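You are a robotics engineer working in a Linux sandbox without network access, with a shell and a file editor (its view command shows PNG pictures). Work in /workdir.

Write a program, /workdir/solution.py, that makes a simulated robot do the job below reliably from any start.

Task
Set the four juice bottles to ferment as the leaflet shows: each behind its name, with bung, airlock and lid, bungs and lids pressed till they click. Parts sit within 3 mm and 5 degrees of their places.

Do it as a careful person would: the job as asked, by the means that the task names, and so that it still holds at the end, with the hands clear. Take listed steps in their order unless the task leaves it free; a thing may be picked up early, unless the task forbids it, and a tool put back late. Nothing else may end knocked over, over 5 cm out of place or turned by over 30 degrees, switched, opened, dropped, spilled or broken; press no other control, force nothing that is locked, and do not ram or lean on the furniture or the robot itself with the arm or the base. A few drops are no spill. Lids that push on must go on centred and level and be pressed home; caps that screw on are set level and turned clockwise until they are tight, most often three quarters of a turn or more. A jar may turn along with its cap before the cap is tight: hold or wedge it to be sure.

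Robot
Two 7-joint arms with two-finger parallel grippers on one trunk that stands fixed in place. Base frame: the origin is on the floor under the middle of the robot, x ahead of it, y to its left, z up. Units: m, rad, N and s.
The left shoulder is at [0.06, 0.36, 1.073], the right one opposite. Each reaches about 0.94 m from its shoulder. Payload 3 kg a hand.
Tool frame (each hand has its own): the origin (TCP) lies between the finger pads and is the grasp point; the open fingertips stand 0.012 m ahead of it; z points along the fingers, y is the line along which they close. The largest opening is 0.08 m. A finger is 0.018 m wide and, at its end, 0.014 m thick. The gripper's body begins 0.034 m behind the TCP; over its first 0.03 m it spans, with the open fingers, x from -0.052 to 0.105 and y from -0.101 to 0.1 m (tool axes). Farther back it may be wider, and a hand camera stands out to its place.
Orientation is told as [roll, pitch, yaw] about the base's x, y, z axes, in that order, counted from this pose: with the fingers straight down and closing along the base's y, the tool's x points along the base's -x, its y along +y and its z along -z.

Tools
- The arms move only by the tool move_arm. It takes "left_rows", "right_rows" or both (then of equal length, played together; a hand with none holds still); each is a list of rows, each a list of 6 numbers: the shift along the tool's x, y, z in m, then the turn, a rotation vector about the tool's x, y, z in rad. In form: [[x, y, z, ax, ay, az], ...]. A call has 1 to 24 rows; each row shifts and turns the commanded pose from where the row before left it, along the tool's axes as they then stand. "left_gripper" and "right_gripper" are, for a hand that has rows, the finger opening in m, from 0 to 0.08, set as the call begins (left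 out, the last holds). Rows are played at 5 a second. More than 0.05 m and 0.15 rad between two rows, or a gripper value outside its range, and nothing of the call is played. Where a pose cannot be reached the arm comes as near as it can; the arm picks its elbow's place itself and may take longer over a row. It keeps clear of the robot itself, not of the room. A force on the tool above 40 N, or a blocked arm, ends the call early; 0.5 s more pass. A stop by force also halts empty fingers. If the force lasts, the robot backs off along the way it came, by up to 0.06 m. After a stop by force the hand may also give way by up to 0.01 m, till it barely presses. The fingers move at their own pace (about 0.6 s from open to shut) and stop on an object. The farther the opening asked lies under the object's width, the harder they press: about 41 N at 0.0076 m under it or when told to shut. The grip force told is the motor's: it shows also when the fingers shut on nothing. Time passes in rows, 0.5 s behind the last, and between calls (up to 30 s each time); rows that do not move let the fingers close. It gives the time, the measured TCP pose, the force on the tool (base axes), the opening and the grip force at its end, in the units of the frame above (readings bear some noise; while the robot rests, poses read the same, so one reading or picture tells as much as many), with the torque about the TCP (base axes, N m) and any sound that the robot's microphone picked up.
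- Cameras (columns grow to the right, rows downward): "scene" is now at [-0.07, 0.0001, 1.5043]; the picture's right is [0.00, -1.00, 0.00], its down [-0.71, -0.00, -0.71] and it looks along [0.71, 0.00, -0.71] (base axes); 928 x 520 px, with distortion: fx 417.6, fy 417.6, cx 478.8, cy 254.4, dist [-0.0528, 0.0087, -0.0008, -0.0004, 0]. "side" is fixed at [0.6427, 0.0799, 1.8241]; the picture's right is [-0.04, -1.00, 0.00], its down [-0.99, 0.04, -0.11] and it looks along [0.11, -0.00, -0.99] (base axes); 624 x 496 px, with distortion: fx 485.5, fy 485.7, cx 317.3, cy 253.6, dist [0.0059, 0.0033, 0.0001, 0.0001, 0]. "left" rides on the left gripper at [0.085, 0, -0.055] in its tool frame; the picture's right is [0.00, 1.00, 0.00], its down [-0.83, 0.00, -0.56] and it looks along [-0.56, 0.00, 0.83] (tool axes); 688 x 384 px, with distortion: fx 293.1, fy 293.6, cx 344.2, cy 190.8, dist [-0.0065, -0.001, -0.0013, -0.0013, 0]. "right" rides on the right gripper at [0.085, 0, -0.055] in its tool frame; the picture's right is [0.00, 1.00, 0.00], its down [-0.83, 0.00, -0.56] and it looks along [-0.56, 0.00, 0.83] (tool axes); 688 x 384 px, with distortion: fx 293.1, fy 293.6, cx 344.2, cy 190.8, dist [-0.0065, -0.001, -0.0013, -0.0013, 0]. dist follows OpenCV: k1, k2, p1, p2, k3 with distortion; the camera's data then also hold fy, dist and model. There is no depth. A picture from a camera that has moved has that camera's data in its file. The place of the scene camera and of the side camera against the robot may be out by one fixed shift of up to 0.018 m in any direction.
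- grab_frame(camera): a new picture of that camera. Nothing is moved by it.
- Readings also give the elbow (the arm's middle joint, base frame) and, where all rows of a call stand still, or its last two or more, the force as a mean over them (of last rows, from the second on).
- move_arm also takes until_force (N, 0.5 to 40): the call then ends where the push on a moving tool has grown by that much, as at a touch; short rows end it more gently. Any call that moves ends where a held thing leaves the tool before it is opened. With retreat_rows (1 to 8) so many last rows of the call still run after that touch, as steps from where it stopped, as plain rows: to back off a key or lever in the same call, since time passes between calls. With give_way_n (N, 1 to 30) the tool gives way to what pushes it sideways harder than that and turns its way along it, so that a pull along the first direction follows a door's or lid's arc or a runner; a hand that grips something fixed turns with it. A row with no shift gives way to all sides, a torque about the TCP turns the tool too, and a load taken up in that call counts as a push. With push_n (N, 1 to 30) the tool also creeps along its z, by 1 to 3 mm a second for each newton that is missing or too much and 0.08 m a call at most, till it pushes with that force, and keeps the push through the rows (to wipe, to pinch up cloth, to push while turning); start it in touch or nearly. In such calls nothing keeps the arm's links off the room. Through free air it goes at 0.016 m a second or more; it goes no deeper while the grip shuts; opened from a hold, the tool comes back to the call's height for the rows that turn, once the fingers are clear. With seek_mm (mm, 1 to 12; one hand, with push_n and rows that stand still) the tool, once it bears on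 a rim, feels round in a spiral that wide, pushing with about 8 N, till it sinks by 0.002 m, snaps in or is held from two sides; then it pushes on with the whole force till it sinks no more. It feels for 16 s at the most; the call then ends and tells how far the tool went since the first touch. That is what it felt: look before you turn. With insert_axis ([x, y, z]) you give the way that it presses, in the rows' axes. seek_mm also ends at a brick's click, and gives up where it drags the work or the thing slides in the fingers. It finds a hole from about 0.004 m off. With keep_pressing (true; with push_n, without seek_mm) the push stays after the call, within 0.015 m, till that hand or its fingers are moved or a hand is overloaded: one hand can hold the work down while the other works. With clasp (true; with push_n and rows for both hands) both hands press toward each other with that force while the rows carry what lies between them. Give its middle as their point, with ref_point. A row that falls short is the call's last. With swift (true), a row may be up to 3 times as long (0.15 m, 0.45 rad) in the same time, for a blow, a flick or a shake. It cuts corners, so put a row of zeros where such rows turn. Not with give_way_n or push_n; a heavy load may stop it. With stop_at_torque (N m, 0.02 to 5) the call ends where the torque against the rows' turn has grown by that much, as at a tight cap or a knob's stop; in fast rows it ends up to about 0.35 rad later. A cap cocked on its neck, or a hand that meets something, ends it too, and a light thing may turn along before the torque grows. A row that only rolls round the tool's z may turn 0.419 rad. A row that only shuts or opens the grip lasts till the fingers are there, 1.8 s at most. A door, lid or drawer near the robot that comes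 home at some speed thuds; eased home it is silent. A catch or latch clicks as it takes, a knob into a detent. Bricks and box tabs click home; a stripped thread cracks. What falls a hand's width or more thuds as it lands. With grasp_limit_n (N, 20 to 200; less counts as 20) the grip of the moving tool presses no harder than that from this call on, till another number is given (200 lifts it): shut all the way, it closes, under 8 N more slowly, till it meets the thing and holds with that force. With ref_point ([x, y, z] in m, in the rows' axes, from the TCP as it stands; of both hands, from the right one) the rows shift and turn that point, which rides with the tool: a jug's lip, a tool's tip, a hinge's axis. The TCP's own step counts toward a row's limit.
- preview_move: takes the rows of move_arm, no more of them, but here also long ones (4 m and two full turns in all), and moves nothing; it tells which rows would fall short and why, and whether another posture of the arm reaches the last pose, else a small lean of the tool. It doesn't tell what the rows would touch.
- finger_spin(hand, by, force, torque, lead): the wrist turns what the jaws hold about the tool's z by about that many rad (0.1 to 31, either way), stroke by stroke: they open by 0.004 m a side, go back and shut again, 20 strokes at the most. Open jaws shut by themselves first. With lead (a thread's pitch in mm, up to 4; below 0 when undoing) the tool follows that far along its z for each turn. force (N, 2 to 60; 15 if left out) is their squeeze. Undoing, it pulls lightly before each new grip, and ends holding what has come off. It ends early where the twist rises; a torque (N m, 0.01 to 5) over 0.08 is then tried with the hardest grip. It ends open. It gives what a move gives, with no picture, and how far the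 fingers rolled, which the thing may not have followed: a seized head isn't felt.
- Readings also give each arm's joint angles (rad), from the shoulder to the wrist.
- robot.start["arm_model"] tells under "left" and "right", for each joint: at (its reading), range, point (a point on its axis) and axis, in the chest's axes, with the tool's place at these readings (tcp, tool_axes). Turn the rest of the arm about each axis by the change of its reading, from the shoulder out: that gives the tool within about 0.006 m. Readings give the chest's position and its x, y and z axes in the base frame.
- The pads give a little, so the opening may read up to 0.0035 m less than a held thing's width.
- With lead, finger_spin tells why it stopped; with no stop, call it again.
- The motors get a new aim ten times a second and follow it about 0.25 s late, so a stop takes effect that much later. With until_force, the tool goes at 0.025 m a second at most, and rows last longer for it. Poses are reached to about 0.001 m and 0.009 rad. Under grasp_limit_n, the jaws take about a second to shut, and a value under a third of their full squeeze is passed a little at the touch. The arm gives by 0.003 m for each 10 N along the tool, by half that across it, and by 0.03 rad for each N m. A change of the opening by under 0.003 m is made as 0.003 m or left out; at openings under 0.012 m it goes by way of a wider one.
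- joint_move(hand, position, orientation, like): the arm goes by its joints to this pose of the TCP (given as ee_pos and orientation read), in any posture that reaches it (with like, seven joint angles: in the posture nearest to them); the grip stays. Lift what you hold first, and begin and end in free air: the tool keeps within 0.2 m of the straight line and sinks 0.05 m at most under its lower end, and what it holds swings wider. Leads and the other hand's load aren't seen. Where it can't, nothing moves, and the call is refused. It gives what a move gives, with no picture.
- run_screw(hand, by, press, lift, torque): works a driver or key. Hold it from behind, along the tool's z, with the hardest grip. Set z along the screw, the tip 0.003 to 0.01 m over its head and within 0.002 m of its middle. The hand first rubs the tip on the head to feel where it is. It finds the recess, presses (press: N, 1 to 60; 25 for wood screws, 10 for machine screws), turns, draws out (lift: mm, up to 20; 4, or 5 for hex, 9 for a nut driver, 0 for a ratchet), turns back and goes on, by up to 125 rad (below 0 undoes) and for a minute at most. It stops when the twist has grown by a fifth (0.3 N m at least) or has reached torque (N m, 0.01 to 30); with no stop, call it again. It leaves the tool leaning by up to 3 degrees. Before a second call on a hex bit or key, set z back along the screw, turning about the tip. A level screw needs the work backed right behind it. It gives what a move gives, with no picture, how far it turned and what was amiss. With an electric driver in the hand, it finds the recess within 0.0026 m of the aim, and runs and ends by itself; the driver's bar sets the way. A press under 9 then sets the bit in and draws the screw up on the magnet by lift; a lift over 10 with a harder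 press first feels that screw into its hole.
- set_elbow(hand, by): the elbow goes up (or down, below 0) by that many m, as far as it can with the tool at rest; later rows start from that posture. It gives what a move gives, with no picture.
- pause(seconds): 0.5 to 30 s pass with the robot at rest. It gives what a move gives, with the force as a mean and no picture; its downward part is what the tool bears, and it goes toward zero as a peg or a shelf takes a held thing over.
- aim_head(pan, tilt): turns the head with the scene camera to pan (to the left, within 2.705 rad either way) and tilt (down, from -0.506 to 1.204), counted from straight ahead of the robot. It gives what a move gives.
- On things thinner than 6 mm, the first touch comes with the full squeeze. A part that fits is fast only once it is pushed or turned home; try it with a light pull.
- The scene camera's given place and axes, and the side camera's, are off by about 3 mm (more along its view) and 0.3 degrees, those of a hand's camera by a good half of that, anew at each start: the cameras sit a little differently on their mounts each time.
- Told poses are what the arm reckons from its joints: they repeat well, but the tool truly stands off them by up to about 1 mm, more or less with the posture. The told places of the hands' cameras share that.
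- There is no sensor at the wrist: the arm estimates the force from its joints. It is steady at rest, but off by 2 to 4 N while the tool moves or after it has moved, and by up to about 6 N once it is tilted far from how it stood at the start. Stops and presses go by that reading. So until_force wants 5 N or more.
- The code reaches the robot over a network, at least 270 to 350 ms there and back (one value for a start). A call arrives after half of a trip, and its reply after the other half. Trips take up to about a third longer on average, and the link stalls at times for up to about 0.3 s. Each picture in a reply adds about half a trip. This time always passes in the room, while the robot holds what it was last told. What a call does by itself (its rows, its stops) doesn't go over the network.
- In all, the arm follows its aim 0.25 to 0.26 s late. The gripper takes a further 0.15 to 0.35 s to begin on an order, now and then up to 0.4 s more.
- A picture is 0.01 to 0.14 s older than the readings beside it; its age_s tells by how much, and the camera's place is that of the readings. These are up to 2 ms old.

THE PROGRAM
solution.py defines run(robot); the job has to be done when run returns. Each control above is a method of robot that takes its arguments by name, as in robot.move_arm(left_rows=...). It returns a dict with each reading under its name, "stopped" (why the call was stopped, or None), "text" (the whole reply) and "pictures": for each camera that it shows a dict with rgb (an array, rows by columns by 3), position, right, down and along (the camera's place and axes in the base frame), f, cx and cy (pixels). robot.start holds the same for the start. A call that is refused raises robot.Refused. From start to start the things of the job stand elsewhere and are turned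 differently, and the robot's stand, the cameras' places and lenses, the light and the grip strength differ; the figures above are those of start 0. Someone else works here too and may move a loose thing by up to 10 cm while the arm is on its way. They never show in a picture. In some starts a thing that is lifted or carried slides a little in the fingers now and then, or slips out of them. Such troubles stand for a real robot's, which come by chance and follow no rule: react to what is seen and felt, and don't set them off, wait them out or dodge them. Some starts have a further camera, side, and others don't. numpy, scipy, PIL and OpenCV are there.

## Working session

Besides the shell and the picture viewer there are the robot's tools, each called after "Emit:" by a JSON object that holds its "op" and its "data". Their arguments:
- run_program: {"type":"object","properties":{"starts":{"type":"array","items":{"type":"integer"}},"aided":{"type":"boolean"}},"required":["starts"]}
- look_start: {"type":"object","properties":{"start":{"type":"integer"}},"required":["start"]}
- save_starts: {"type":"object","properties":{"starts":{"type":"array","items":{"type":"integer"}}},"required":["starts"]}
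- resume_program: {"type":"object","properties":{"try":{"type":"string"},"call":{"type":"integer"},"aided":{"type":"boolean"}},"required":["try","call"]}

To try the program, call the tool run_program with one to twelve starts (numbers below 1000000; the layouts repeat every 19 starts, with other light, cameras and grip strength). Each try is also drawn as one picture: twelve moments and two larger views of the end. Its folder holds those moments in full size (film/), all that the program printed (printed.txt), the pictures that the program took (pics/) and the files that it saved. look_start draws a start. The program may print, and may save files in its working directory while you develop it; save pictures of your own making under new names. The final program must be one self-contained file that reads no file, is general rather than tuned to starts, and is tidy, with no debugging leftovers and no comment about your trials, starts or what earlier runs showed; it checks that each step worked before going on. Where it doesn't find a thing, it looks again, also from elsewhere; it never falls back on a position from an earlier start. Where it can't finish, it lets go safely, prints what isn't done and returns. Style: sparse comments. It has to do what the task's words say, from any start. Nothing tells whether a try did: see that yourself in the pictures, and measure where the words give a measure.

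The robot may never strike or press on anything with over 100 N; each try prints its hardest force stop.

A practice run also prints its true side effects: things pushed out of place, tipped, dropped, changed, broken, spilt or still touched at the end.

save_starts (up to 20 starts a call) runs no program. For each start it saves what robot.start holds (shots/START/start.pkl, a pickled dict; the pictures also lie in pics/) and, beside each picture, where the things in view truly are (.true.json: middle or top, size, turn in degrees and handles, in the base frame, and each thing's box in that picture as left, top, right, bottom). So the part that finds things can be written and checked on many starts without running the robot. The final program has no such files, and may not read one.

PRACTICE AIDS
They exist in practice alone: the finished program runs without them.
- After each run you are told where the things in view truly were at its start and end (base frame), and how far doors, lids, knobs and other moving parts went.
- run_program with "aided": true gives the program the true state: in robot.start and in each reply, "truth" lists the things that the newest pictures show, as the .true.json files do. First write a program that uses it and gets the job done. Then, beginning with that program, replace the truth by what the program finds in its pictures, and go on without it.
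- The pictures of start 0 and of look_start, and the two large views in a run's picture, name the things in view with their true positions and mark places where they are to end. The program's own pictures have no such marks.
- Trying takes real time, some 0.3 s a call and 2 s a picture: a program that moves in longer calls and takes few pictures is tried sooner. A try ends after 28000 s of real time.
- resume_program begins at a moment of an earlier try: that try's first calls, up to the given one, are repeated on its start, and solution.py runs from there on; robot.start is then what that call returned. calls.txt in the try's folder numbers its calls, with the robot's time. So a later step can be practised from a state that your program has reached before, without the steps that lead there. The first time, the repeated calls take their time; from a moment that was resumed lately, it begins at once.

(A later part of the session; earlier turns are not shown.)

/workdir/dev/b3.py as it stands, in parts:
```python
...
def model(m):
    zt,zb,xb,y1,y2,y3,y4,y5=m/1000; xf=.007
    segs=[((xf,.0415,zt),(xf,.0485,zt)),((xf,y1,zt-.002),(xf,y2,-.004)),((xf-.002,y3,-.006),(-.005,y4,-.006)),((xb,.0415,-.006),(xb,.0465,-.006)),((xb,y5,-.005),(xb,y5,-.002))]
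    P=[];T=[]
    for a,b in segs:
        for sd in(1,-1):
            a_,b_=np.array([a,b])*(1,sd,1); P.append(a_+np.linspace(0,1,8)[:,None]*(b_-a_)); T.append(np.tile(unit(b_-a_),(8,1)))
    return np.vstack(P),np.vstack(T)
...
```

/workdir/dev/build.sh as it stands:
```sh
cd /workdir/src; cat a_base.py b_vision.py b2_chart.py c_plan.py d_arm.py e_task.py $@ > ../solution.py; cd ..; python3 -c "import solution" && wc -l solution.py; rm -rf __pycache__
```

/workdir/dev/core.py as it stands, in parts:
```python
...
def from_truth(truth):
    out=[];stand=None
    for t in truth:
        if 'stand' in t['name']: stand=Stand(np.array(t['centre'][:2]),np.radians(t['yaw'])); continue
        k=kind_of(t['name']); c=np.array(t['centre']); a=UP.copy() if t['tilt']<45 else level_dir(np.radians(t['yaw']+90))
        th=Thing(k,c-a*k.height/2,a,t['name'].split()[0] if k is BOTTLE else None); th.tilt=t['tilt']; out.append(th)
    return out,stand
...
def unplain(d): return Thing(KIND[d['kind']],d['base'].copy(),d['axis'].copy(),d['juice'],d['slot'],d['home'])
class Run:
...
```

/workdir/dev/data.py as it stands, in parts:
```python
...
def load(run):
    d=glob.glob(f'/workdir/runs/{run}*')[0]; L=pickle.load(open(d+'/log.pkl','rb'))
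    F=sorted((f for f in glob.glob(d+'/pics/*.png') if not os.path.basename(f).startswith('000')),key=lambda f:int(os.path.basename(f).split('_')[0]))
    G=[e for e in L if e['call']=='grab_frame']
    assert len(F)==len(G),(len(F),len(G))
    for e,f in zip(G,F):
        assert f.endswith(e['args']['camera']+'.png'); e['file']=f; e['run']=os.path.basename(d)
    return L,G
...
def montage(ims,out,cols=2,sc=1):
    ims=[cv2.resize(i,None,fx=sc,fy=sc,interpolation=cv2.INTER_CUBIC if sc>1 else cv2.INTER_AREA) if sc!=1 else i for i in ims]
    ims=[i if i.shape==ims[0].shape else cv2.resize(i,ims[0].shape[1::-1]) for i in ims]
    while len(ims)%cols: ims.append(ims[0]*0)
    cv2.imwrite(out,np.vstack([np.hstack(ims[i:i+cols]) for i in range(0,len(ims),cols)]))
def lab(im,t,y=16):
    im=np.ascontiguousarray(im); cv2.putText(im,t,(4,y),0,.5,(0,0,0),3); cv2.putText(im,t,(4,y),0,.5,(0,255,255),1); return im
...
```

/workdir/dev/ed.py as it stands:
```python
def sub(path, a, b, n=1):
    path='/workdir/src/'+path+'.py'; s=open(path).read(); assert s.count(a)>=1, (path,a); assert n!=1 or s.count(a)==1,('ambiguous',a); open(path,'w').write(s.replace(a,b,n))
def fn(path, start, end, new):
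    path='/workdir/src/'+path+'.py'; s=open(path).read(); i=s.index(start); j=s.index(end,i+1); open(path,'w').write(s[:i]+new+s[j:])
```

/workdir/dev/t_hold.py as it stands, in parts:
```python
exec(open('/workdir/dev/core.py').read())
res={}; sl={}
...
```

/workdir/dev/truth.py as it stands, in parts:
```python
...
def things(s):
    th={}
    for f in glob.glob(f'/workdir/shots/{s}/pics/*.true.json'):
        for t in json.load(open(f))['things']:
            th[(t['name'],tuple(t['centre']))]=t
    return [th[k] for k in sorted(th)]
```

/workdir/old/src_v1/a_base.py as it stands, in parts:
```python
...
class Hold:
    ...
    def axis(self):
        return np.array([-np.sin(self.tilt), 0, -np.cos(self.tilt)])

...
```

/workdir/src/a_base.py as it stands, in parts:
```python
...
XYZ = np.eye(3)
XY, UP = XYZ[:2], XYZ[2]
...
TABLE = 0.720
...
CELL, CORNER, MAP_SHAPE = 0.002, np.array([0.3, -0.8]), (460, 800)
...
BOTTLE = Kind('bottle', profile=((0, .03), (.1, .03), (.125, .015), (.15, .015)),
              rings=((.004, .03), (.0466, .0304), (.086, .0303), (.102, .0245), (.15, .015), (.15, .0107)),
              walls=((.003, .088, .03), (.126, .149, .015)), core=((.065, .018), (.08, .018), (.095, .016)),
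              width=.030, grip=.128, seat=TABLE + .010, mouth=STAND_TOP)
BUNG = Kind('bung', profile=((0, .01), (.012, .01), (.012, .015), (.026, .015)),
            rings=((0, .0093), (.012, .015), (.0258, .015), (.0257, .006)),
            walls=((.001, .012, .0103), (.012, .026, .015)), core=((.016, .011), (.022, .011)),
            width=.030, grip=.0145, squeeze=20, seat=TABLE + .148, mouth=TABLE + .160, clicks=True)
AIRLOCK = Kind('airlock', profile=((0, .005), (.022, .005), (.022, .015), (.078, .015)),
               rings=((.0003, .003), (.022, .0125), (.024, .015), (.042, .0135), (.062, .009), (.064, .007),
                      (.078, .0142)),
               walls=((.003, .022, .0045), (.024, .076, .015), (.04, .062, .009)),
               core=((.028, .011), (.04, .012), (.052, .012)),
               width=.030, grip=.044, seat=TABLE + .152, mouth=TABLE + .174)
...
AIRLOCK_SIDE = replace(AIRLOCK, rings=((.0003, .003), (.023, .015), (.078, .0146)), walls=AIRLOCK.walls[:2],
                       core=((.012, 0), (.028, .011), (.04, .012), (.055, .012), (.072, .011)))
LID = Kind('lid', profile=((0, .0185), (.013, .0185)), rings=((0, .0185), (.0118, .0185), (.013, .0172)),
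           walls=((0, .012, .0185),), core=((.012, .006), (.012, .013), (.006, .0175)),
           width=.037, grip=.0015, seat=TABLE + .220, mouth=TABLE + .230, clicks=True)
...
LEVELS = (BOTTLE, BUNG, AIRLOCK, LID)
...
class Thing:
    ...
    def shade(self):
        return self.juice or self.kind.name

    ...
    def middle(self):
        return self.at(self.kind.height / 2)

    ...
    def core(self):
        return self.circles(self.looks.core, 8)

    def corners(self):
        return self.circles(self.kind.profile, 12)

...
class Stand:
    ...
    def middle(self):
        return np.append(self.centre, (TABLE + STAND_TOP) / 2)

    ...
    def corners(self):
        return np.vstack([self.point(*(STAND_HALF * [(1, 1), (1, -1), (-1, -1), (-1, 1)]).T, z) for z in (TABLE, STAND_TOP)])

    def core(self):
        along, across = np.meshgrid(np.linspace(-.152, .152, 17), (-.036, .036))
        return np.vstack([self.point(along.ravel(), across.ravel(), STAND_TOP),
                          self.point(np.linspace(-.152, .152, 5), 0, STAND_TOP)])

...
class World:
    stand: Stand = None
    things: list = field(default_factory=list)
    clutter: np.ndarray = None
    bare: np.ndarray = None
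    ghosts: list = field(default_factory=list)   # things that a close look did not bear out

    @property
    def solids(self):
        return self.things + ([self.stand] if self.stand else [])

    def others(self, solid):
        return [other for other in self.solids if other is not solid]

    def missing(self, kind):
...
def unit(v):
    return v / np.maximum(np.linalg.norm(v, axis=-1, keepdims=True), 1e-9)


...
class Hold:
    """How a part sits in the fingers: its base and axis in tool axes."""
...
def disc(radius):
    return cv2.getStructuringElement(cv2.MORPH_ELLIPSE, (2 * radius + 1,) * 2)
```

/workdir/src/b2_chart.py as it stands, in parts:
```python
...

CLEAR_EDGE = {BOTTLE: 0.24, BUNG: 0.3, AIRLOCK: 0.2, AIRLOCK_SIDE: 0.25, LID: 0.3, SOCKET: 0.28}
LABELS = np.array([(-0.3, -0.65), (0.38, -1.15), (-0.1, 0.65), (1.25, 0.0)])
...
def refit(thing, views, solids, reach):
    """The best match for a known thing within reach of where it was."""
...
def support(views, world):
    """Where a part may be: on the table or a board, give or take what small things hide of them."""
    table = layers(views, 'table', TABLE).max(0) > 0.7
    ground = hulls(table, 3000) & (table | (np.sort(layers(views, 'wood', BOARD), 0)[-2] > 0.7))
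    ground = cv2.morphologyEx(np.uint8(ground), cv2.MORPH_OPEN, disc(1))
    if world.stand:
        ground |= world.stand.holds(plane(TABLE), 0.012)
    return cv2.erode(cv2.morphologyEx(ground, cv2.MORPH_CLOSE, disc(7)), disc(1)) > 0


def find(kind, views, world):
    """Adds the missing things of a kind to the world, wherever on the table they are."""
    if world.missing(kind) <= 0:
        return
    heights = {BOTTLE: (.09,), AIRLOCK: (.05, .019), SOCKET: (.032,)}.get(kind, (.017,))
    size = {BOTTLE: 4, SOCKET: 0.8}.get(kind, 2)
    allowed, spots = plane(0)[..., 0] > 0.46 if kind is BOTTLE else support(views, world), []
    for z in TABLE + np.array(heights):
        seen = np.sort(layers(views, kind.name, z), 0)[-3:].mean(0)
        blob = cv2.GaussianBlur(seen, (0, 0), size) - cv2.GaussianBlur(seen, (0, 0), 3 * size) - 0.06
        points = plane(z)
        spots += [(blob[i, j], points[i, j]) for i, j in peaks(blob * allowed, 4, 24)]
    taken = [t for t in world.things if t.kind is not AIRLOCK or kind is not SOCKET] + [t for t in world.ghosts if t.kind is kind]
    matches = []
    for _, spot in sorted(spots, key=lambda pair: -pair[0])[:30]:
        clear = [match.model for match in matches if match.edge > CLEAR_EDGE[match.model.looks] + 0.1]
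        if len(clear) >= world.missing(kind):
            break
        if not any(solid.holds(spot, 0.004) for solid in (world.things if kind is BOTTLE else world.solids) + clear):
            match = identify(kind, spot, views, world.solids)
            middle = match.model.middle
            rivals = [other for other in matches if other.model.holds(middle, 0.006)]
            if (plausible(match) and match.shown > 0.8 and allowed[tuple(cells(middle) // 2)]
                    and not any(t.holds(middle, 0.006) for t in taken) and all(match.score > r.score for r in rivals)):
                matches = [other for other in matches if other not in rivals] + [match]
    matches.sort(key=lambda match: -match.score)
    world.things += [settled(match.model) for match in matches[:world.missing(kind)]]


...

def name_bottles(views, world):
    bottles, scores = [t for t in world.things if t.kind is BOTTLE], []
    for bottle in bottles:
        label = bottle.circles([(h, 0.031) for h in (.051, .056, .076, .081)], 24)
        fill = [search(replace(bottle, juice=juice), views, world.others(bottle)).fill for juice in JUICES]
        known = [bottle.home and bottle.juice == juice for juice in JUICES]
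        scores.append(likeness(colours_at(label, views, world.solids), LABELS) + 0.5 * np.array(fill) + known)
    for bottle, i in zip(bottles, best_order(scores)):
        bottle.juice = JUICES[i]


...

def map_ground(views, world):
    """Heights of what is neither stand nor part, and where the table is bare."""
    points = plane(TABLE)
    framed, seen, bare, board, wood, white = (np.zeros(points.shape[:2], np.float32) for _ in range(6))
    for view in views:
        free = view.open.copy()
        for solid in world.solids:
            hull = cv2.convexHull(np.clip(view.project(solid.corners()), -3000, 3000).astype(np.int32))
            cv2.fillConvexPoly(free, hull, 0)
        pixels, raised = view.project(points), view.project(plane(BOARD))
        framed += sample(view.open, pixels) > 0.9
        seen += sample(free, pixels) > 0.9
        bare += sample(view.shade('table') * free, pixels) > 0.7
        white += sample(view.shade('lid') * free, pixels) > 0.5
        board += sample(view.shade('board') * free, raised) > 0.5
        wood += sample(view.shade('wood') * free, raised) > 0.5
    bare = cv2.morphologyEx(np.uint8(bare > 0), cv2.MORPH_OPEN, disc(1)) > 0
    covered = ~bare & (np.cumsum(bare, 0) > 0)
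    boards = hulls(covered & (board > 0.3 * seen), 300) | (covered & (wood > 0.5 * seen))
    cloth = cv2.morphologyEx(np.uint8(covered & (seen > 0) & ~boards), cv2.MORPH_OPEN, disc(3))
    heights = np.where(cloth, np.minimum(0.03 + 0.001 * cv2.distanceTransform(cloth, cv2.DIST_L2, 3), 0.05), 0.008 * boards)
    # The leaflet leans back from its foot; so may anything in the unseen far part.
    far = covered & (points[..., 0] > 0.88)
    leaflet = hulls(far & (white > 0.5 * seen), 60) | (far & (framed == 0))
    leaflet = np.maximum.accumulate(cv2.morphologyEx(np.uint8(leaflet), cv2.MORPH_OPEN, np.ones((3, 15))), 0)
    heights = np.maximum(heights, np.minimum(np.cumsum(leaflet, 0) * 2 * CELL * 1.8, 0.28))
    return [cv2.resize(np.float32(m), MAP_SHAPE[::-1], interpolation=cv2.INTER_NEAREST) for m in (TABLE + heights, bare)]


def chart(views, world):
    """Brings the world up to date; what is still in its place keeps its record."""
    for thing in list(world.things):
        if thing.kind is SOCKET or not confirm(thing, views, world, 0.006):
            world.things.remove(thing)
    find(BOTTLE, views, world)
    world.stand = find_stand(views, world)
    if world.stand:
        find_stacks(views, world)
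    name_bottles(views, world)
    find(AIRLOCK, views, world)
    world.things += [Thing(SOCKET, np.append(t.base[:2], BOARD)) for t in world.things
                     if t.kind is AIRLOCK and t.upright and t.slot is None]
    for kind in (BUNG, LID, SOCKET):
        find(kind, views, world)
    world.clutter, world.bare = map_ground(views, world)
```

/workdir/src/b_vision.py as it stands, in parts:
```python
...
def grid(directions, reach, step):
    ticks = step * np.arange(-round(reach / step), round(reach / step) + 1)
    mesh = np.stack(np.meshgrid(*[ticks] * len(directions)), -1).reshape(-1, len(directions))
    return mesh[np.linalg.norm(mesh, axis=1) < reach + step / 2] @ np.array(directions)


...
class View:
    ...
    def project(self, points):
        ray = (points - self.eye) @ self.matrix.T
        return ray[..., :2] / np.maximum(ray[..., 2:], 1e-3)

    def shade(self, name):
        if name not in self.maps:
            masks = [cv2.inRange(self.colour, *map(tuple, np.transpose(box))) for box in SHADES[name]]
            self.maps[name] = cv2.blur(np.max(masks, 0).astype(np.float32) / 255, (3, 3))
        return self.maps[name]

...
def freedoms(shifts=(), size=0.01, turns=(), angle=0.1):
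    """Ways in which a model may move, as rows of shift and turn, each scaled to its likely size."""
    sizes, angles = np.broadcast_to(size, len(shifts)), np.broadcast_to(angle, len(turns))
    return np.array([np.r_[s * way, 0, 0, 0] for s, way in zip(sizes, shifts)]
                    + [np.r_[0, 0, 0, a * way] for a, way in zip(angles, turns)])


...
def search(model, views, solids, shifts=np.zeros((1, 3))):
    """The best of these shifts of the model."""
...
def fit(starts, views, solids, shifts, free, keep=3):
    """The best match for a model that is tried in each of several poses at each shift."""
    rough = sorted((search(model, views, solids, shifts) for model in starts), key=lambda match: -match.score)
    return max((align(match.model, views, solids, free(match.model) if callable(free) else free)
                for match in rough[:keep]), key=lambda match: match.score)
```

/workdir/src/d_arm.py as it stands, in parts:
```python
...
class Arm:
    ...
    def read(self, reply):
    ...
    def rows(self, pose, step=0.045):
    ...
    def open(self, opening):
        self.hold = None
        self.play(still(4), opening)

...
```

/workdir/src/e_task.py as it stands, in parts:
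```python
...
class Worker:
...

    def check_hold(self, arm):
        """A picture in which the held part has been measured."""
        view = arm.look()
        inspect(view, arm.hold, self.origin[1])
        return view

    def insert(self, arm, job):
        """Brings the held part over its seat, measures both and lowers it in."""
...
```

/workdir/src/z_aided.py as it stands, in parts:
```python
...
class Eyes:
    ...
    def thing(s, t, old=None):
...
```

```bash
cd /workdir; cat > dev/t14.py <<'E'
exec(open('/workdir/dev/t8.py').read().split("ims=[]")[0])
def halo(thing, views):
    shares = []
    for view in views:
        inside = np.zeros(view.open.shape, np.uint8)
        cv2.fillConvexPoly(inside, cv2.convexHull(np.clip(view.project(thing.corners()), -3000, 3000).astype(np.int32)), 1)
        ring = (cv2.dilate(inside, disc(8)) > cv2.dilate(inside, disc(3))) & (view.open > 0)
        shares.append(view.shade(thing.shade)[ring])
    return np.concatenate(shares).mean()
old_id=identify; rows=[]
def identify(kind,spot,views,solids):
    m=old_id(kind,spot,views,solids)
    if kind in (AIRLOCK,LID,BUNG) and m.edge>.15 and m.fill>.3 and m.shown>.8:
        d=min([np.linalg.norm(t.middle-m.model.middle) for t in T if t.kind is kind],default=1)
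        rows.append((kind.name,m.model.upright,d<.006,round(m.edge,2),round(m.fill,2),round(float(halo(m.model,views)),2),run[9:],tuple(map(int,1000*m.model.middle[:2])),int(d*1000)))
    return m
for run in sys.argv[1:]:
    r=Run(run); E=[e for e in r.G if e['tag']=='look_from'][:6]
    T=[]
    for e in E: T+=from_truth(e['reply']['truth'])[0]
    V=[r.view(e) for e in E]; w=World()
    World.missing=lambda s,k: 4-sum(t.kind is k for t in s.things)+(k in (AIRLOCK,LID,BUNG))
    chart(V,w)
pickle.dump(rows,open('/tmp/rows_%s.pkl'%sys.argv[1],'wb'))
E
(python3 dev/t14.py 011_start132 011_start130 010_start114 010_start115 010_start103 010_start100 & python3 dev/t14.py 011_start116 011_start117 011_start120 011_start123 011_start128 011_start131; wait); cat > /tmp/r.py <<'E'
import pickle,glob,numpy as np
R=sum([pickle.load(open(f,'rb')) for f in glob.glob('/tmp/rows_*.pkl')],[])
for k in ('airlock','bung','lid'):
  for up in (True,False):
    T=np.array([r[3:6] for r in R if r[0]==k and r[1]==up and r[2]])
    if len(T): print(k,up,'true n',len(T),'min',T.min(0),'med',np.median(T,0),'max',T.max(0))
    F=sorted({r[3:] for r in R if r[0]==k and r[1]==up and not r[2]},key=lambda r:-r[0])
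    print('  false',len(F),F[:14])
E
python3 /tmp/r.py
```

```text
airlock True true n 43 min [0.26 0.76 0.  ] med [0.37 0.89 0.02] max [0.44 0.98 0.15]
  false 5 [(np.float64(0.2), np.float64(0.53), 0.55, '103', (994, 113), 482), (np.float64(0.18), np.float64(0.95), 0.44, '103', (994, -58), 335), (np.float64(0.17), np.float64(0.45), 0.51, '115', (987, -172), 251), (np.float64(0.17), np.float64(0.54), 0.43, '123', (1001, 263), 546), (np.float64(0.16), np.float64(0.81), 0.64, '128', (1000, 141), 501)]
airlock False true n 23 min [0.15 0.76 0.01] med [0.18 0.87 0.1 ] max [0.36 1.   0.14]
  false 67 [(np.float64(0.41), np.float64(1.0), 0.17, '117', (1045, -137), 295), (np.float64(0.38), np.float64(1.0), 0.32, '117', (1042, -107), 309), (np.float64(0.36), np.float64(0.99), 0.24, '123', (1056, -12), 344), (np.float64(0.35), np.float64(0.82), 0.36, '117', (1033, 17), 388), (np.float64(0.35), np.float64(0.88), 0.25, '100', (1044, -232), 291), (np.float64(0.32), np.float64(0.99), 0.37, '120', (1048, -63), 304), (np.float64(0.31), np.float64(1.0), 0.39, '120', (1041, -88), 280), (np.float64(0.3), np.float64(0.84), 0.38, '123', (1030, 87), 404), (np.float64(0.3), np.float64(0.97), 0.21, '117', (1017, 199), 535), (np.float64(0.3), np.float64(0.77), 0.2, '100', (929, 71), 485), (np.float64(0.3), np.float64(0.94), 0.2, '131', (1021, 237), 531), (np.float64(0.29), np.float64(0.95), 0.23, '132', (930, 136), 452), (np.float64(0.29), np.float64(0.92), 0.28, '132', (932, 129), 445), (np.float64(0.29), np.float64(0.94), 0.18, '116', (1018, 205), 631)]
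bung True true n 48 min [0.34 0.96 0.  ] med [0.58 0.99 0.  ] max [0.64 1.   0.02]
  false 2 [(np.float64(0.37), np.float64(0.4), 0.13, '115', (591, 238), 461), (np.float64(0.18), np.float64(0.92), 0.3, '123', (1031, -512), 450)]
  false 15 [(np.float64(0.32), np.float64(0.84), 0.41, '114', (1022, 640), 798), (np.float64(0.25), np.float64(0.88), 0.44, '115', (986, 590), 833), (np.float64(0.22), np.float64(0.87), 0.42, '128', (856, -617), 403), (np.float64(0.21), np.float64(0.53), 0.33, '100', (754, 548), 820), (np.float64(0.2), np.float64(0.93), 0.38, '131', (805, 693), 803), (np.float64(0.2), np.float64(0.58), 0.17, '116', (724, 547), 791), (np.float64(0.19), np.float64(0.86), 0.55, '103', (985, 594), 818), (np.float64(0.18), np.float64(0.89), 0.51, '128', (822, 591), 802), (np.float64(0.18), np.float64(0.92), 0.44, '117', (942, -562), 440), (np.float64(0.17), np.float64(0.6), 0.22, '100', (724, 546), 819), (np.float64(0.17), np.float64(0.72), 0.42, '114', (677, -568), 407), (np.float64(0.17), np.float64(0.98), 0.43, '117', (1033, 642), 829), (np.float64(0.16), np.float64(0.96), 0.56, '103', (1039, -611), 487), (np.float64(0.16), np.float64(0.76), 0.48, '132', (1004, 643), 831)]
lid True true n 36 min [0.47 0.94 0.  ] med [0.57  0.965 0.   ] max [0.63 0.99 0.05]
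  false 35 [(np.float64(0.59), np.float64(0.97), 0.05, '117', (794, -223), 62), (np.float64(0.57), np.float64(0.96), 0.05, '131', (806, -184), 63), (np.float64(0.57), np.float64(0.98), 0.02, '132', (807, -235), 63), (np.float64(0.56), np.float64(0.96), 0.03, '115', (806, -285), 63), (np.float64(0.55), np.float64(0.96), 0.03, '130', (831, -220), 62), (np.float64(0.55), np.float64(0.98), 0.04, '120', (857, -234), 64), (np.float64(0.54), np.float64(0.95), 0.08, '128', (856, -277), 53), (np.float64(0.53), np.float64(0.95), 0.03, '116', (794, -323), 64), (np.float64(0.51), np.float64(0.97), 0.03, '100', (807, -334), 63), (np.float64(0.51), np.float64(0.94), 0.05, '123', (807, -183), 64), (np.float64(0.46), np.float64(0.96), 0.05, '103', (782, -259), 62), (np.float64(0.46), np.float64(0.96), 0.03, '114', (849, -206), 63), (np.float64(0.24), np.float64(0.51), 0.1, '131', (999, 462), 696), (np.float64(0.21), np.float64(0.37), 0.24, '132', (859, 420), 665)]
  false 34 [(np.float64(0.47), np.float64(0.97), 0.62, '123', (993, 320), 564), (np.float64(0.42), np.float64(0.99), 0.55, '130', (1024, 237), 522), (np.float64(0.32), np.float64(0.98), 0.22, '117', (1047, -162), 320), (np.float64(0.29), np.float64(0.7), 0.39, '115', (868, 368), 666), (np.float64(0.29), np.float64(0.99), 0.53, '103', (1002, 181), 526), (np.float64(0.29), np.float64(0.95), 0.76, '100', (1039, 86), 514), (np.float64(0.29), np.float64(0.96), 0.52, '103', (1014, 183), 534), (np.float64(0.28), np.float64(0.94), 0.66, '132', (1019, 197), 513), (np.float64(0.28), np.float64(1.0), 0.52, '120', (1030, -189), 242), (np.float64(0.28), np.float64(0.48), 0.26, '117', (962, 408), 669), (np.float64(0.27), np.float64(0.85), 0.38, '103', (1056, -243), 335), (np.float64(0.25), np.float64(0.56), 0.38, '128', (930, 370), 655), (np.float64(0.25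), np.float64(1.0), 0.56, '103', (981, -227), 262), (np.float64(0.24), np.float64(1.0), 0.57, '116', (1039, -170), 345)]
```

```bash
cd /workdir; cat > /tmp/p2.py <<'E'
exec(open('/workdir/dev/ed.py').read())
sub('b2_chart',"AIRLOCK_SIDE: 0.25,","AIRLOCK_SIDE: 0.22,")
sub('a_base',"    bare: np.ndarray = None\n","    bare: np.ndarray = None\n    leaflet: np.ndarray = None\n")
sub('b2_chart',"""    return cv2.erode(cv2.morphologyEx(ground, cv2.MORPH_CLOSE, disc(7)), disc(1)) > 0
""","""    return cv2.erode(cv2.morphologyEx(ground, cv2.MORPH_CLOSE, disc(7)), disc(1)) > world.leaflet


def halo(thing, views):
    \"\"\"How much of the pictures just around a thing has its colour too.\"\"\"
    masks = [view.cover([thing]) for view in views]
    rings = [view.open * (cv2.dilate(mask, disc(8)) > cv2.dilate(mask, disc(3))) for view, mask in zip(views, masks)]
    return np.concatenate([view.shade(thing.shade)[ring > 0] for view, ring in zip(views, rings)]).mean()
""")
sub('b2_chart',"matches.sort(key=lambda match: -match.score)","matches.sort(key=lambda match: (kind is not BOTTLE) * halo(match.model, views) - match.score)")
sub('b_vision',"    def shade(self, name):","""    def cover(self, solids):
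        mask = np.zeros(self.open.shape, np.uint8)
        for solid in solids:
            cv2.fillConvexPoly(mask, cv2.convexHull(np.clip(self.project(solid.corners()), -3000, 3000).astype(np.int32)), 1)
        return mask

    def shade(self, name):""")
fn('b2_chart',"        free = view.open.copy()\n","        pixels, raised","        free = view.open * (1 - view.cover(world.solids))\n")
sub('b2_chart','"""Heights of what is neither stand nor part, and where the table is bare."""','"""Maps the heights of what is neither stand nor part, the bare table and the leaflet."""')
fn('b2_chart',"    leaflet = np.maximum.accumulate(","\n\ndef chart(","""    world.leaflet = np.maximum.accumulate(cv2.morphologyEx(np.uint8(leaflet), cv2.MORPH_OPEN, np.ones((3, 15))), 0)
    heights = np.maximum(heights, np.minimum(np.cumsum(world.leaflet, 0) * 2 * CELL * 1.8, 0.28))
    world.clutter, world.bare = (cv2.resize(np.float32(m), MAP_SHAPE[::-1], interpolation=cv2.INTER_NEAREST)
                                 for m in (TABLE + heights, bare))
""")
sub('b2_chart',"    name_bottles(views, world)\n    find(AIRLOCK","    name_bottles(views, world)\n    map_ground(views, world)\n    find(AIRLOCK")
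sub('b2_chart',"    world.clutter, world.bare = map_ground(views, world)\n","    map_ground(views, world)\n")
E
python3 /tmp/p2.py; cat > dev/t15.py <<'E'
exec(open('/workdir/dev/t8.py').read().split("ims=[]")[0])
ims=[]
for run in sys.argv[1:]:
    r=Run(run); E=[e for e in r.G if e['tag'] in('look_from','survey')][:6]
    T=[]
    for e in E: T+=from_truth(e['reply']['truth'])[0]
    V=[r.view(e) for e in E]; w=World(); t0=time.time()
    World.missing=lambda s,k: 4-sum(t.kind is k for t in s.things)+2*(k in (AIRLOCK,LID,BUNG))
    chart(V,w); out=[]
    for k in (BUNG,AIRLOCK,LID):
        for i,t in enumerate([t for t in w.things if t.kind is k]):
            d=min(np.linalg.norm(u.middle-t.middle) for u in T if u.kind is k); m=search(t,V,w.others(t))
            if i>3 or (d>.005 and not (k is LID and .05<d<.066)): out.append((k.name,i,(1000*t.middle).round(),t.axis.round(1),'e%.2f f%.2f h%.2f'%(m.edge,m.fill,halo(t,V))))
    print(run,'%.0fs'%(time.time()-t0),[sum(t.kind is k for t in w.things) for k in LEVELS],out)
    sup=support(V,w); top=w.clutter
    im=cv2.applyColorMap((np.clip((top-TABLE)/.28,0,1)**.4*255).astype('u1'),cv2.COLORMAP_INFERNO); im[(w.bare>0)&(top<=np.float32(TABLE))]=(60,120,60)
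    s=cv2.resize(np.uint8(sup),MAP_SHAPE[::-1],interpolation=cv2.INTER_NEAREST); im[cv2.morphologyEx(s,cv2.MORPH_GRADIENT,np.ones((3,3)))>0]=(255,255,255)
    cv2.imwrite('/tmp/sup_%s.png'%run,lab(im[::-1,::-1].copy(),run))
E
rm -f /tmp/sup_*; (python3 dev/t15.py 011_start132 011_start130 010_start114 010_start115 010_start103 010_start100 008_start13 009_start31 & python3 dev/t15.py 011_start116 011_start117 011_start120 011_start123 011_start128 011_start131 009_start45 009_start57 009_start87; wait); python3 -c "
import sys,glob,cv2; sys.path.insert(0,'dev')
from data import montage
montage([cv2.imread(f) for f in sorted(glob.glob('/tmp/sup_*'))],'dev/a.png',4,.5)"
```

```text
011_start132 30s [4, 4, 5, 4] [('airlock', 4, array([840., 447., 735.]), array([ 0.3, -1. ,  0. ]), 'e0.22 f0.52 h0.22')]
011_start130 34s [4, 4, 4, 4] []
010_start114 28s [4, 4, 4, 4] []
010_start115 27s [4, 4, 4, 4] []
010_start103 35s [4, 4, 4, 4] []
010_start100 33s [4, 4, 5, 4] [('airlock', 4, array([929.,  72., 743.]), array([0.1, 1. , 0. ]), 'e0.30 f0.77 h0.20')]
008_start13 28s [4, 4, 4, 4] []
009_start31 28s [4, 4, 4, 4] []
011_start116 29s [4, 4, 4, 4] []
011_start117 33s [4, 4, 4, 4] []
011_start120 26s [4, 4, 4, 4] []
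011_start123 32s [4, 4, 4, 4] []
011_start128 32s [4, 4, 4, 4] []
011_start131 24s [4, 4, 4, 4] []
009_start45 21s [4, 4, 4, 4] [('lid', 1, array([ 837., -342.,  734.]), array([0., 0., 1.]), 'e0.61 f0.96 h0.02')]
009_start57 21s [4, 4, 4, 4] []
009_start87 35s [4, 4, 4, 4] []
```

View /workdir/dev/a.png

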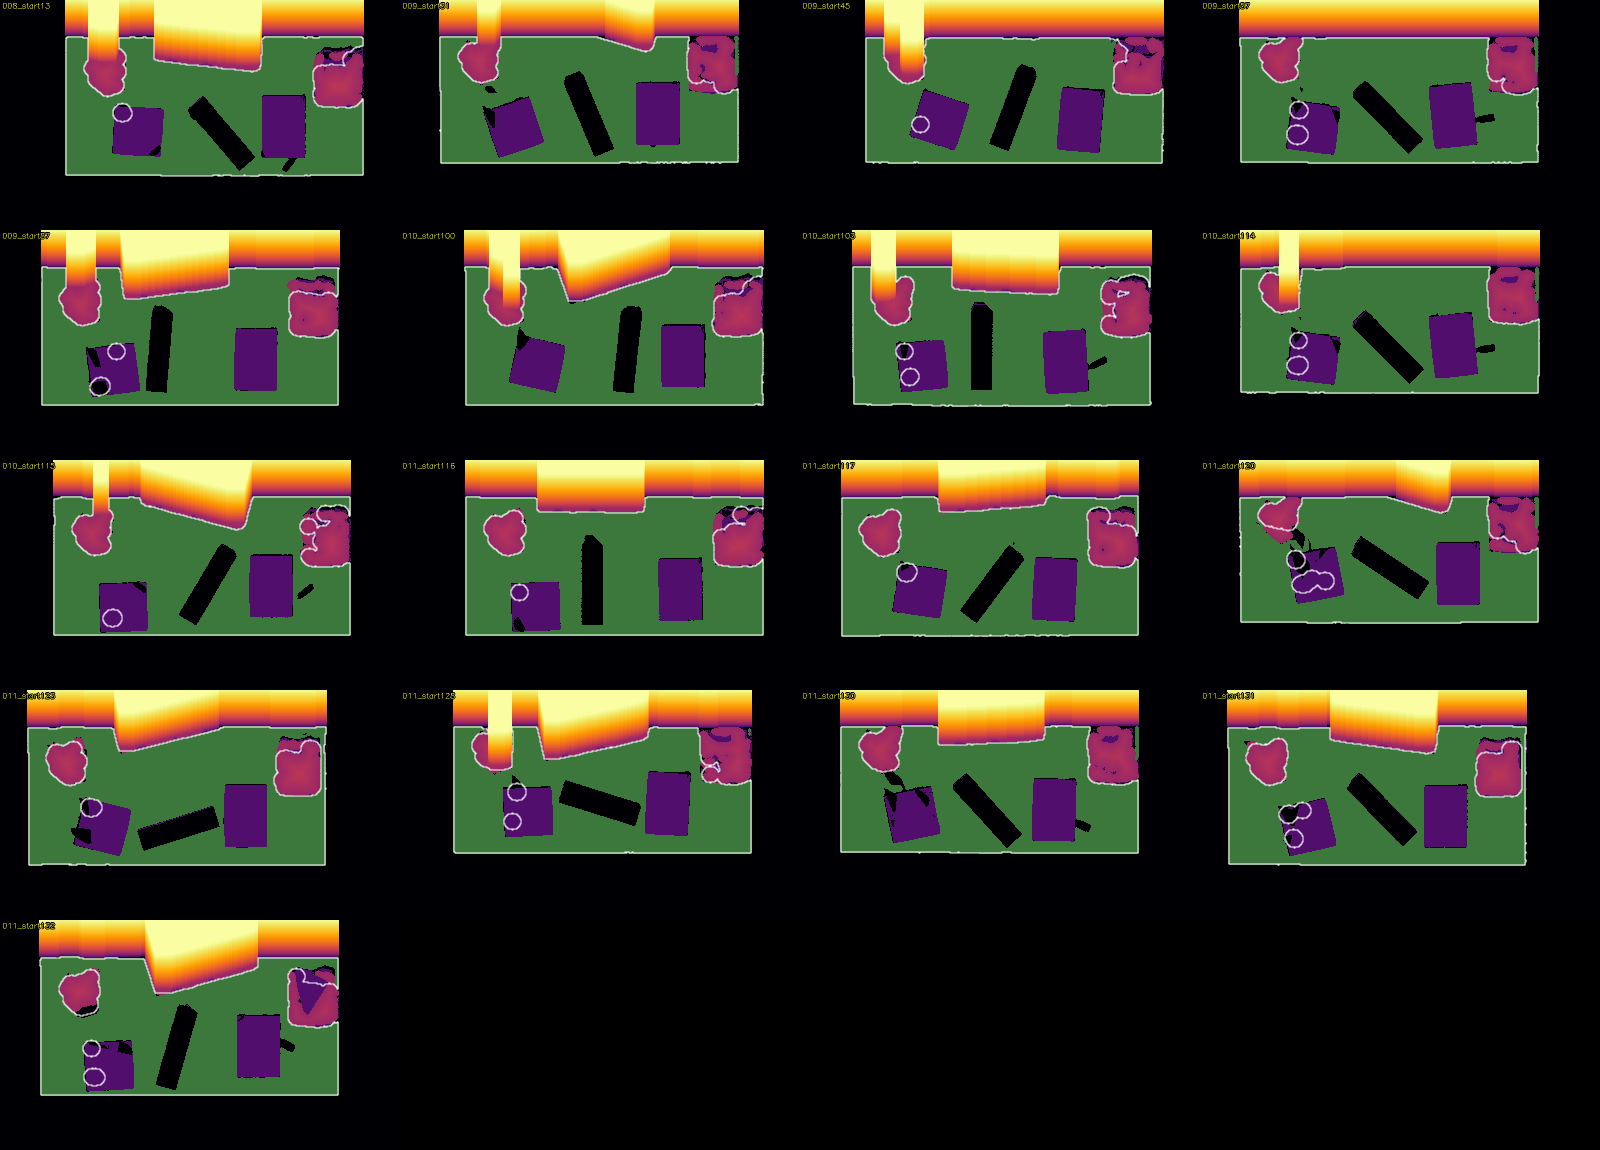

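```bash
cd /workdir; python3 - <<'E'
exec(open('/workdir/dev/ed.py').read())
sub('b2_chart',"disc(1)) > world.leaflet","disc(1)) > cv2.dilate(world.leaflet, disc(3))")
E
grep -h -B9 -A1 "NOT HOME" runs/011_start117/notes.txt runs/011_start132/notes.txt runs/011_start130/notes.txt | cut -c1-160; python3 - <<'E'
import re,glob,numpy as np
R=[]
for f in glob.glob('/workdir/runs/011_*/notes.txt'):
    k=0
    for l in open(f):
        if 'JOB' in l: k=0
        m=re.search(r'stand e(\S+) s(\S+) \[(.*?)\] err \[(.*?)\]',l)
        if m: R.append((k,float(m[1]),float(m[2]),np.hypot(*map(float,m[3].split())),np.hypot(*list(map(float,m[4].split()))[:2]))); k+=1
R=np.array(R); np.set_printoptions(precision=2,suppress=True)
for k in range(3):
    S=R[R[:,0]==k]; print(k,len(S)); print(np.percentile(S[:,1:],[0,10,50,90,100],axis=0).T)
E
```

```text
[77 149s]   see bottle None 2 e0.53 f0.68 s2.0 moved [-0.  -0.1  0. ] dz -0.2 tilt 0 err [-0.8 -0.  -0. ] tilt 0
[82 158s]   hold bottle e0.48 [-0.2 -0.   0.5] pitch 0.0 w 0.03 err [-1.2  0.4 -0.7] tilt 0
[84 161s]   hold bottle e0.50 [ 0.2 -0.  -0.1] pitch 0.2 w 0.03 err [-0.4  0.3  0.2] tilt 0
[84 161s]   stand e0.60 s0.43 [ 0.5 -0.1] err [-1.4 -0.5  0.5] tilt 0
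[86 163s]   hold bottle e0.44 [-0.2  0.  -0.1] pitch -0.2 w 0.03 err [-0.3  0.1 -0.3] tilt 0
[86 163s]   stand e0.56 s0.60 [ 0.2 -0. ] err [-1.2 -0.5  0.5] tilt 0
[88 169s]   lower True 2 left -0.2 F [ 2.5  1.3 -1.7]
[91 173s]   see bottle 2 1 e0.49 f0.95 s0.8 moved [-0.6 -0.3  0.2] dz 0.2 tilt 0 err [-1.3  0.1 -0. ] tilt 0
[91 173s]   stand e0.34 s0.30 [-2.8  1.1] err [-4.   0.5  0.5] tilt 0
[91 173s] NOT HOME [ 2.8 -1.3  0. ]
[91 173s] JOB bottle left 2 True cost 0.0 [688.4  53.  870. ] tilt 0 0 head -30 -30 open 0.052
--
[25 72s]   see bottle None 2 e0.58 f0.94 s2.0 moved [-0.1 -0.   0. ] dz -0.4 tilt 0 err [-0.   0.2 -0. ] tilt 0
[30 81s]   hold bottle e0.52 [ 0.3 -0.   0.4] pitch -0.0 w 0.0291 err [ 0.2 -0.4 -0.5] tilt 0
[32 87s]   hold bottle e0.53 [ 0.  -0.   0.1] pitch -0.0 w 0.0291 err [-0.3  0.  -0. ] tilt 0
[32 87s]   stand e0.67 s0.40 [-0.4  0. ] err [-0.9  0.   0.5] tilt 0
[34 90s]   hold bottle e0.50 [-0. -0. -0.] pitch -0.0 w 0.0291 err [-0.2  0.   0.4] tilt 0
[34 90s]   stand e0.60 s0.61 [ 0.  -0.1] err [-0.9 -0.1  0.5] tilt 0
[36 96s]   lower True 2 left -0.5 F [ 0.9  0.5 -0.3]
[39 100s]   see bottle 0 1 e0.52 f0.83 s0.8 moved [0.3 0.1 0.5] dz -0.3 tilt 0 err [ 0.8  0.1 -0. ] tilt 0
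[39 100s]   stand e0.60 s0.31 [-3.5  0.8] err [-4.4  0.7  0.5] tilt 0
[39 100s] NOT HOME [ 4.6 -0.7  0. ]
[39 100s] JOB bottle left 0 True cost 1.3 [813.   61.1 871.4] tilt 10 10 head -20 -20 open 0.052
--
[43 104s]   see bottle 0 2 e0.51 f0.76 s1.6 moved [0.  0.1 0. ] dz -0.2 tilt 0 err [ 0.3 -0.1 -0. ] tilt 0
[48 114s]   hold bottle e0.51 [0.  0.  0.4] pitch -0.0 w 0.0289 err [ 0.4 -0.3 -0.1] tilt 0
[50 117s]   hold bottle e0.53 [-0.  -0.   0.3] pitch 0.0 w 0.0289 err [-0.3 -0.3 -1. ] tilt 0
[50 117s]   stand e0.54 s0.39 [ 3.6 -1. ] err [-0.7 -0.3  0.5] tilt 0
[52 119s]   hold bottle e0.51 [-0.  -0.  -0.2] pitch -0.0 w 0.0289 err [-0.1 -0.9 -1.6] tilt 0
[52 119s]   stand e0.63 s0.61 [-0.2  0. ] err [-0.9 -0.3  0.5] tilt 0
[54 126s]   lower True 2 left -0.6 F [ 0.4  0.9 -1. ]
[57 130s]   see bottle 0 1 e0.53 f0.83 s0.8 moved [0.2 0.6 0.6] dz -0.4 tilt 0 err [ 0.1  0.3 -0. ] tilt 0
[57 130s]   stand e0.59 s0.30 [-3.9  0.9] err [-4.8  0.6  0.5] tilt 0
[57 130s] NOT HOME [ 4.4 -0.7  0. ]
[57 130s] JOB bottle left 0 True cost 2.4 [812.3  61.1 872.4] tilt 20 20 head -50 -50 open 0.052
--
[186 373s]   see airlock None 2 e0.69 f1.00 s2.0 moved [ 0.  -0.1 -0. ] dz 0.0 tilt 90 err [-0.2 -0.5 -0. ] tilt 90
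[191 382s]   hold airlock e0.60 [0.2 0.  0.2] pitch 0.0 w 0.0289 err [-0.3 -0.2 -0.1] tilt 90
[195 396s]   hold airlock e0.49 [-0.9 -0.  -1. ] pitch -0.0 w 0.0289 err [ 0.7 -0.1  0.5] tilt 0
[195 396s]   see bung 2 1 e0.66 f0.95 s0.8 moved [-0.2  0.1  0. ] dz -0.0 tilt 0 err [-0.1 -0.9 -0. ] tilt 0
[197 398s]   hold airlock e0.44 [-0. -0. -0.] pitch -0.0 w 0.0289 err [0.1 0.4 0.5] tilt 0
[197 398s]   see bung 2 1 e0.70 f0.96 s0.8 moved [-0.2  0.2 -0. ] dz 0.1 tilt 0 err [-0.2 -0.7 -0. ] tilt 0
[197 398s]   see bung 2 2 e0.66 f0.89 s1.7 moved [ 0.  -0.2 -0. ] dz 0.2 tilt 0 err [-0.2 -0.9 -0. ] tilt 0
[199 403s]   lower True 2 left 0.7 F [1.6 2.  5.9]
[202 407s]   see airlock 2 1 e0.42 f0.99 s1.0 moved [-0.1  3.8 -0.7] dz -0.7 tilt 0 err [-0.   4.3 -0. ] tilt 0
[202 407s] NOT HOME [0.1 4.2 0. ]
[202 407s] JOB airlock left 2 True cost 0.1 [758.9  77.4 928. ] tilt 0 0 head -20 -20 open 0.044
0 35
[[0.32 0.36 0.54 0.64 0.71]
 [0.29 0.39 0.48 0.71 0.86]
 [0.2  0.22 0.67 1.61 4.14]
 [0.3  0.57 1.02 1.61 2.39]]
1 35
[[0.47 0.54 0.61 0.67 0.72]
 [0.39 0.59 0.92 1.41 1.72]
 [0.   0.1  0.1  0.3  0.41]
 [0.3  0.5  1.08 1.5  2.47]]
2 35
[[0.34 0.47 0.59 0.65 0.72]
 [0.24 0.3  0.54 0.8  0.89]
 [0.   0.14 0.3  0.97 4.  ]
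 [0.22 0.41 1.   2.18 4.84]]
```

```bash
cd /workdir; cat > dev/t16.py <<'E'
exec(open('/workdir/dev/core.py').read())
Z=np.zeros((1,3))
for run in sys.argv[1:]:
    r=Run(run); out=[]; o2=[]
    for e in r.G:
        T,st=from_truth(e['reply']['truth']); things=[unplain(t) for t in e['things']]
        hold=e['hold'] and Hold(unplain(e['hold'][0]),*e['hold'][1:])
        if e['tag']=='finish' or (e['tag']=='check_hold' and hold.thing.kind is BOTTLE):
            v=r.view(e,hold); s=Stand(*e['stand'][:2])
            th=things[-1]
            if st and (hold or th.kind is BOTTLE) and np.linalg.norm(e['p'][:2]-s.centre)<.2:
                fr=freedoms(XY,.001,[UP],.005); a=fit([s],[v],things,Z,fr); b=fit([s],[v],things,grid(XY,.004,.001),fr)
                ea,eb=[1000*np.linalg.norm(m.model.centre-st.centre) for m in (a,b)]
                if a.shown>.15 and abs(ea-eb)>.7: out.append('%d%s s%.2f near %.2f/%.1f far %.2f/%.1f'%(e['n'],e['tag'][0],a.shown,a.score,ea,b.score,eb))
            if e['tag']=='finish':
                tr=min([t for t in T if t.kind is th.kind],key=lambda t:np.linalg.norm(t.middle-th.middle),default=None)
                if tr is None or np.linalg.norm(tr.middle-th.middle)>.02: continue
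                starts=[th,replace(th,base=np.append(th.base[:2],th.kind.seat),axis=UP)]; so=things[:-1]+[s]
                a=fit(starts,[v],so,Z,freedoms(XYZ,(.002,.002,.0015),XY,.01)); b=fit(starts,[v],so,grid(XY,.01,.00125),resting_freedoms)
                ea,eb=[1000*np.linalg.norm((m.model.middle-tr.middle)[:2]) for m in (a,b)]
                if max(ea,eb)>2 or b.score>a.score+.03: o2.append('%d %s near %.2f/%.1f far %.2f/%.1f'%(e['n'],th.kind.name,a.score,ea,b.score,eb))
    print(run,*out,*o2,sep='\n   ')
E
(python3 dev/t16.py 011_start132 011_start130 010_start114 010_start115 010_start103 010_start100 > /tmp/a & python3 dev/t16.py 011_start116 011_start117 011_start120 011_start123 011_start128 011_start131 > /tmp/b; wait); cat /tmp/a /tmp/b
```

```text
011_start132
   34c s0.22 near 1.01/1.0 far 1.04/3.9
   48c s0.22 near 1.07/3.9 far 1.05/1.0
   50c s0.39 near 1.05/4.8 far 1.19/0.8
   57f s0.31 near 1.04/1.2 far 1.03/4.9
   68c s0.36 near 1.11/3.4 far 1.19/0.3
   236 airlock near 1.07/2.2 far 1.07/2.2
011_start130
   202 airlock near 0.90/3.6 far 0.91/4.3
010_start114
010_start115
010_start103
   28c s0.32 near 1.08/2.3 far 1.21/1.2
   281 airlock near 0.80/4.5 far 0.85/0.2
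010_start100
011_start116
011_start117
   91f s0.31 near 0.91/2.0 far 0.95/4.1
   100c s0.16 near 0.78/3.4 far 0.81/5.2
011_start120
011_start123
   257 airlock near 0.96/2.3 far 0.96/2.4
011_start128
011_start131
```

```bash
cd /workdir; cat > dev/t17.py <<'E'
exec(open('/workdir/dev/core.py').read())
Z=np.zeros((1,3)); ims=[]
for run in sys.argv[1:]:
    r=Run(run)
    for e in r.G:
        T,st=from_truth(e['reply']['truth']); things=[unplain(t) for t in e['things']]
        if e['tag']=='finish' and things[-1].kind is AIRLOCK:
            v=r.view(e); s=Stand(*e['stand'][:2]); th=things[-1]; so=things[:-1]+[s]
            tr=min([t for t in T if t.kind is th.kind],key=lambda t:np.linalg.norm(t.middle-th.middle))
            el=np.degrees(np.arcsin(unit(v.eye-th.middle)[2])); o=[]
            for lk in (AIRLOCK,AIRLOCK_SIDE):
                m=refit(replace(th,seen_as=lk),[v],so,.01); o.append('%.2f %s'%(m.edge,1000*(m.model.middle-tr.middle)))
            if el<50 or np.linalg.norm(th.middle-tr.middle)>.002: print(run[4:],e['n'],'el %.0f'%el,'prior',1000*(th.middle-tr.middle),*o)
E
(python3 dev/t17.py 011_start132 011_start130 010_start114 010_start115 010_start103 010_start100 > /tmp/a & python3 dev/t17.py 011_start116 011_start117 011_start120 011_start123 011_start128 011_start131 > /tmp/b; wait); cat /tmp/a /tmp/b
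```

```text
start132 236 el 87 prior [ 0.67 -2.44  0.24] 0.60 [ 0.93 -2.03  0.94] 0.65 [ 1.06 -1.95 -0.41]
start130 202 el 25 prior [0.1  0.52 0.75] 0.42 [-0.03  4.32 -0.75] 0.58 [ 0.28  6.05 -0.95]
start130 239 el 32 prior [0.23 0.62 0.89] 0.35 [-0.1  -0.18  0.48] 0.31 [ 2.11 -3.49  0.52]
start114 208 el 26 prior [-0.09 -1.53 -0.77] 0.37 [-0.99 -0.47 -0.62] 0.51 [-2.37  3.69 -0.3 ]
start114 246 el 50 prior [ 0.15  0.96 -1.11] 0.48 [ 0.75  0.75 -1.32] 0.46 [ 1.88  0.38 -2.37]
start114 265 el 41 prior [ 0.66 -0.03 -0.99] 0.44 [ 0.31 -0.33 -1.16] 0.39 [ 1.29  0.28 -1.86]
start115 955 el 25 prior [ 0.9  -0.19  0.38] 0.39 [-0.07  0.6   0.73] 0.57 [-1.62  5.4   0.47]
start103 281 el 26 prior [0.94 4.13 4.56] 0.35 [-0.16 -0.   -0.09] 0.46 [ 0.06  1.83 -0.57]
start103 315 el 50 prior [ 1.03 -0.03 -0.15] 0.44 [ 1.07 -0.33 -0.18] 0.41 [ 2.18 -0.54 -1.  ]
start117 236 el 50 prior [ 0.13 -0.15  0.11] 0.49 [ 0.32 -0.17 -0.35] 0.44 [ 1.2   0.29 -1.14]
start120 219 el 40 prior [-0.52 -1.41 -0.07] 0.44 [-0.15 -1.41  0.03] 0.39 [ 1.02 -1.84 -0.56]
start120 258 el 50 prior [0.45 0.71 0.03] 0.47 [ 0.29  0.55 -0.01] 0.42 [ 1.07  1.16 -0.59]
start131 198 el 41 prior [ 0.67 -0.47 -0.52] 0.39 [ 0.74  0.3  -0.17] 0.36 [ 1.46 -0.77 -0.87]
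start131 237 el 49 prior [ 1.01 -0.16 -0.73] 0.45 [ 0.97  0.77 -0.61] 0.37 [ 1.7   0.53 -1.09]
```

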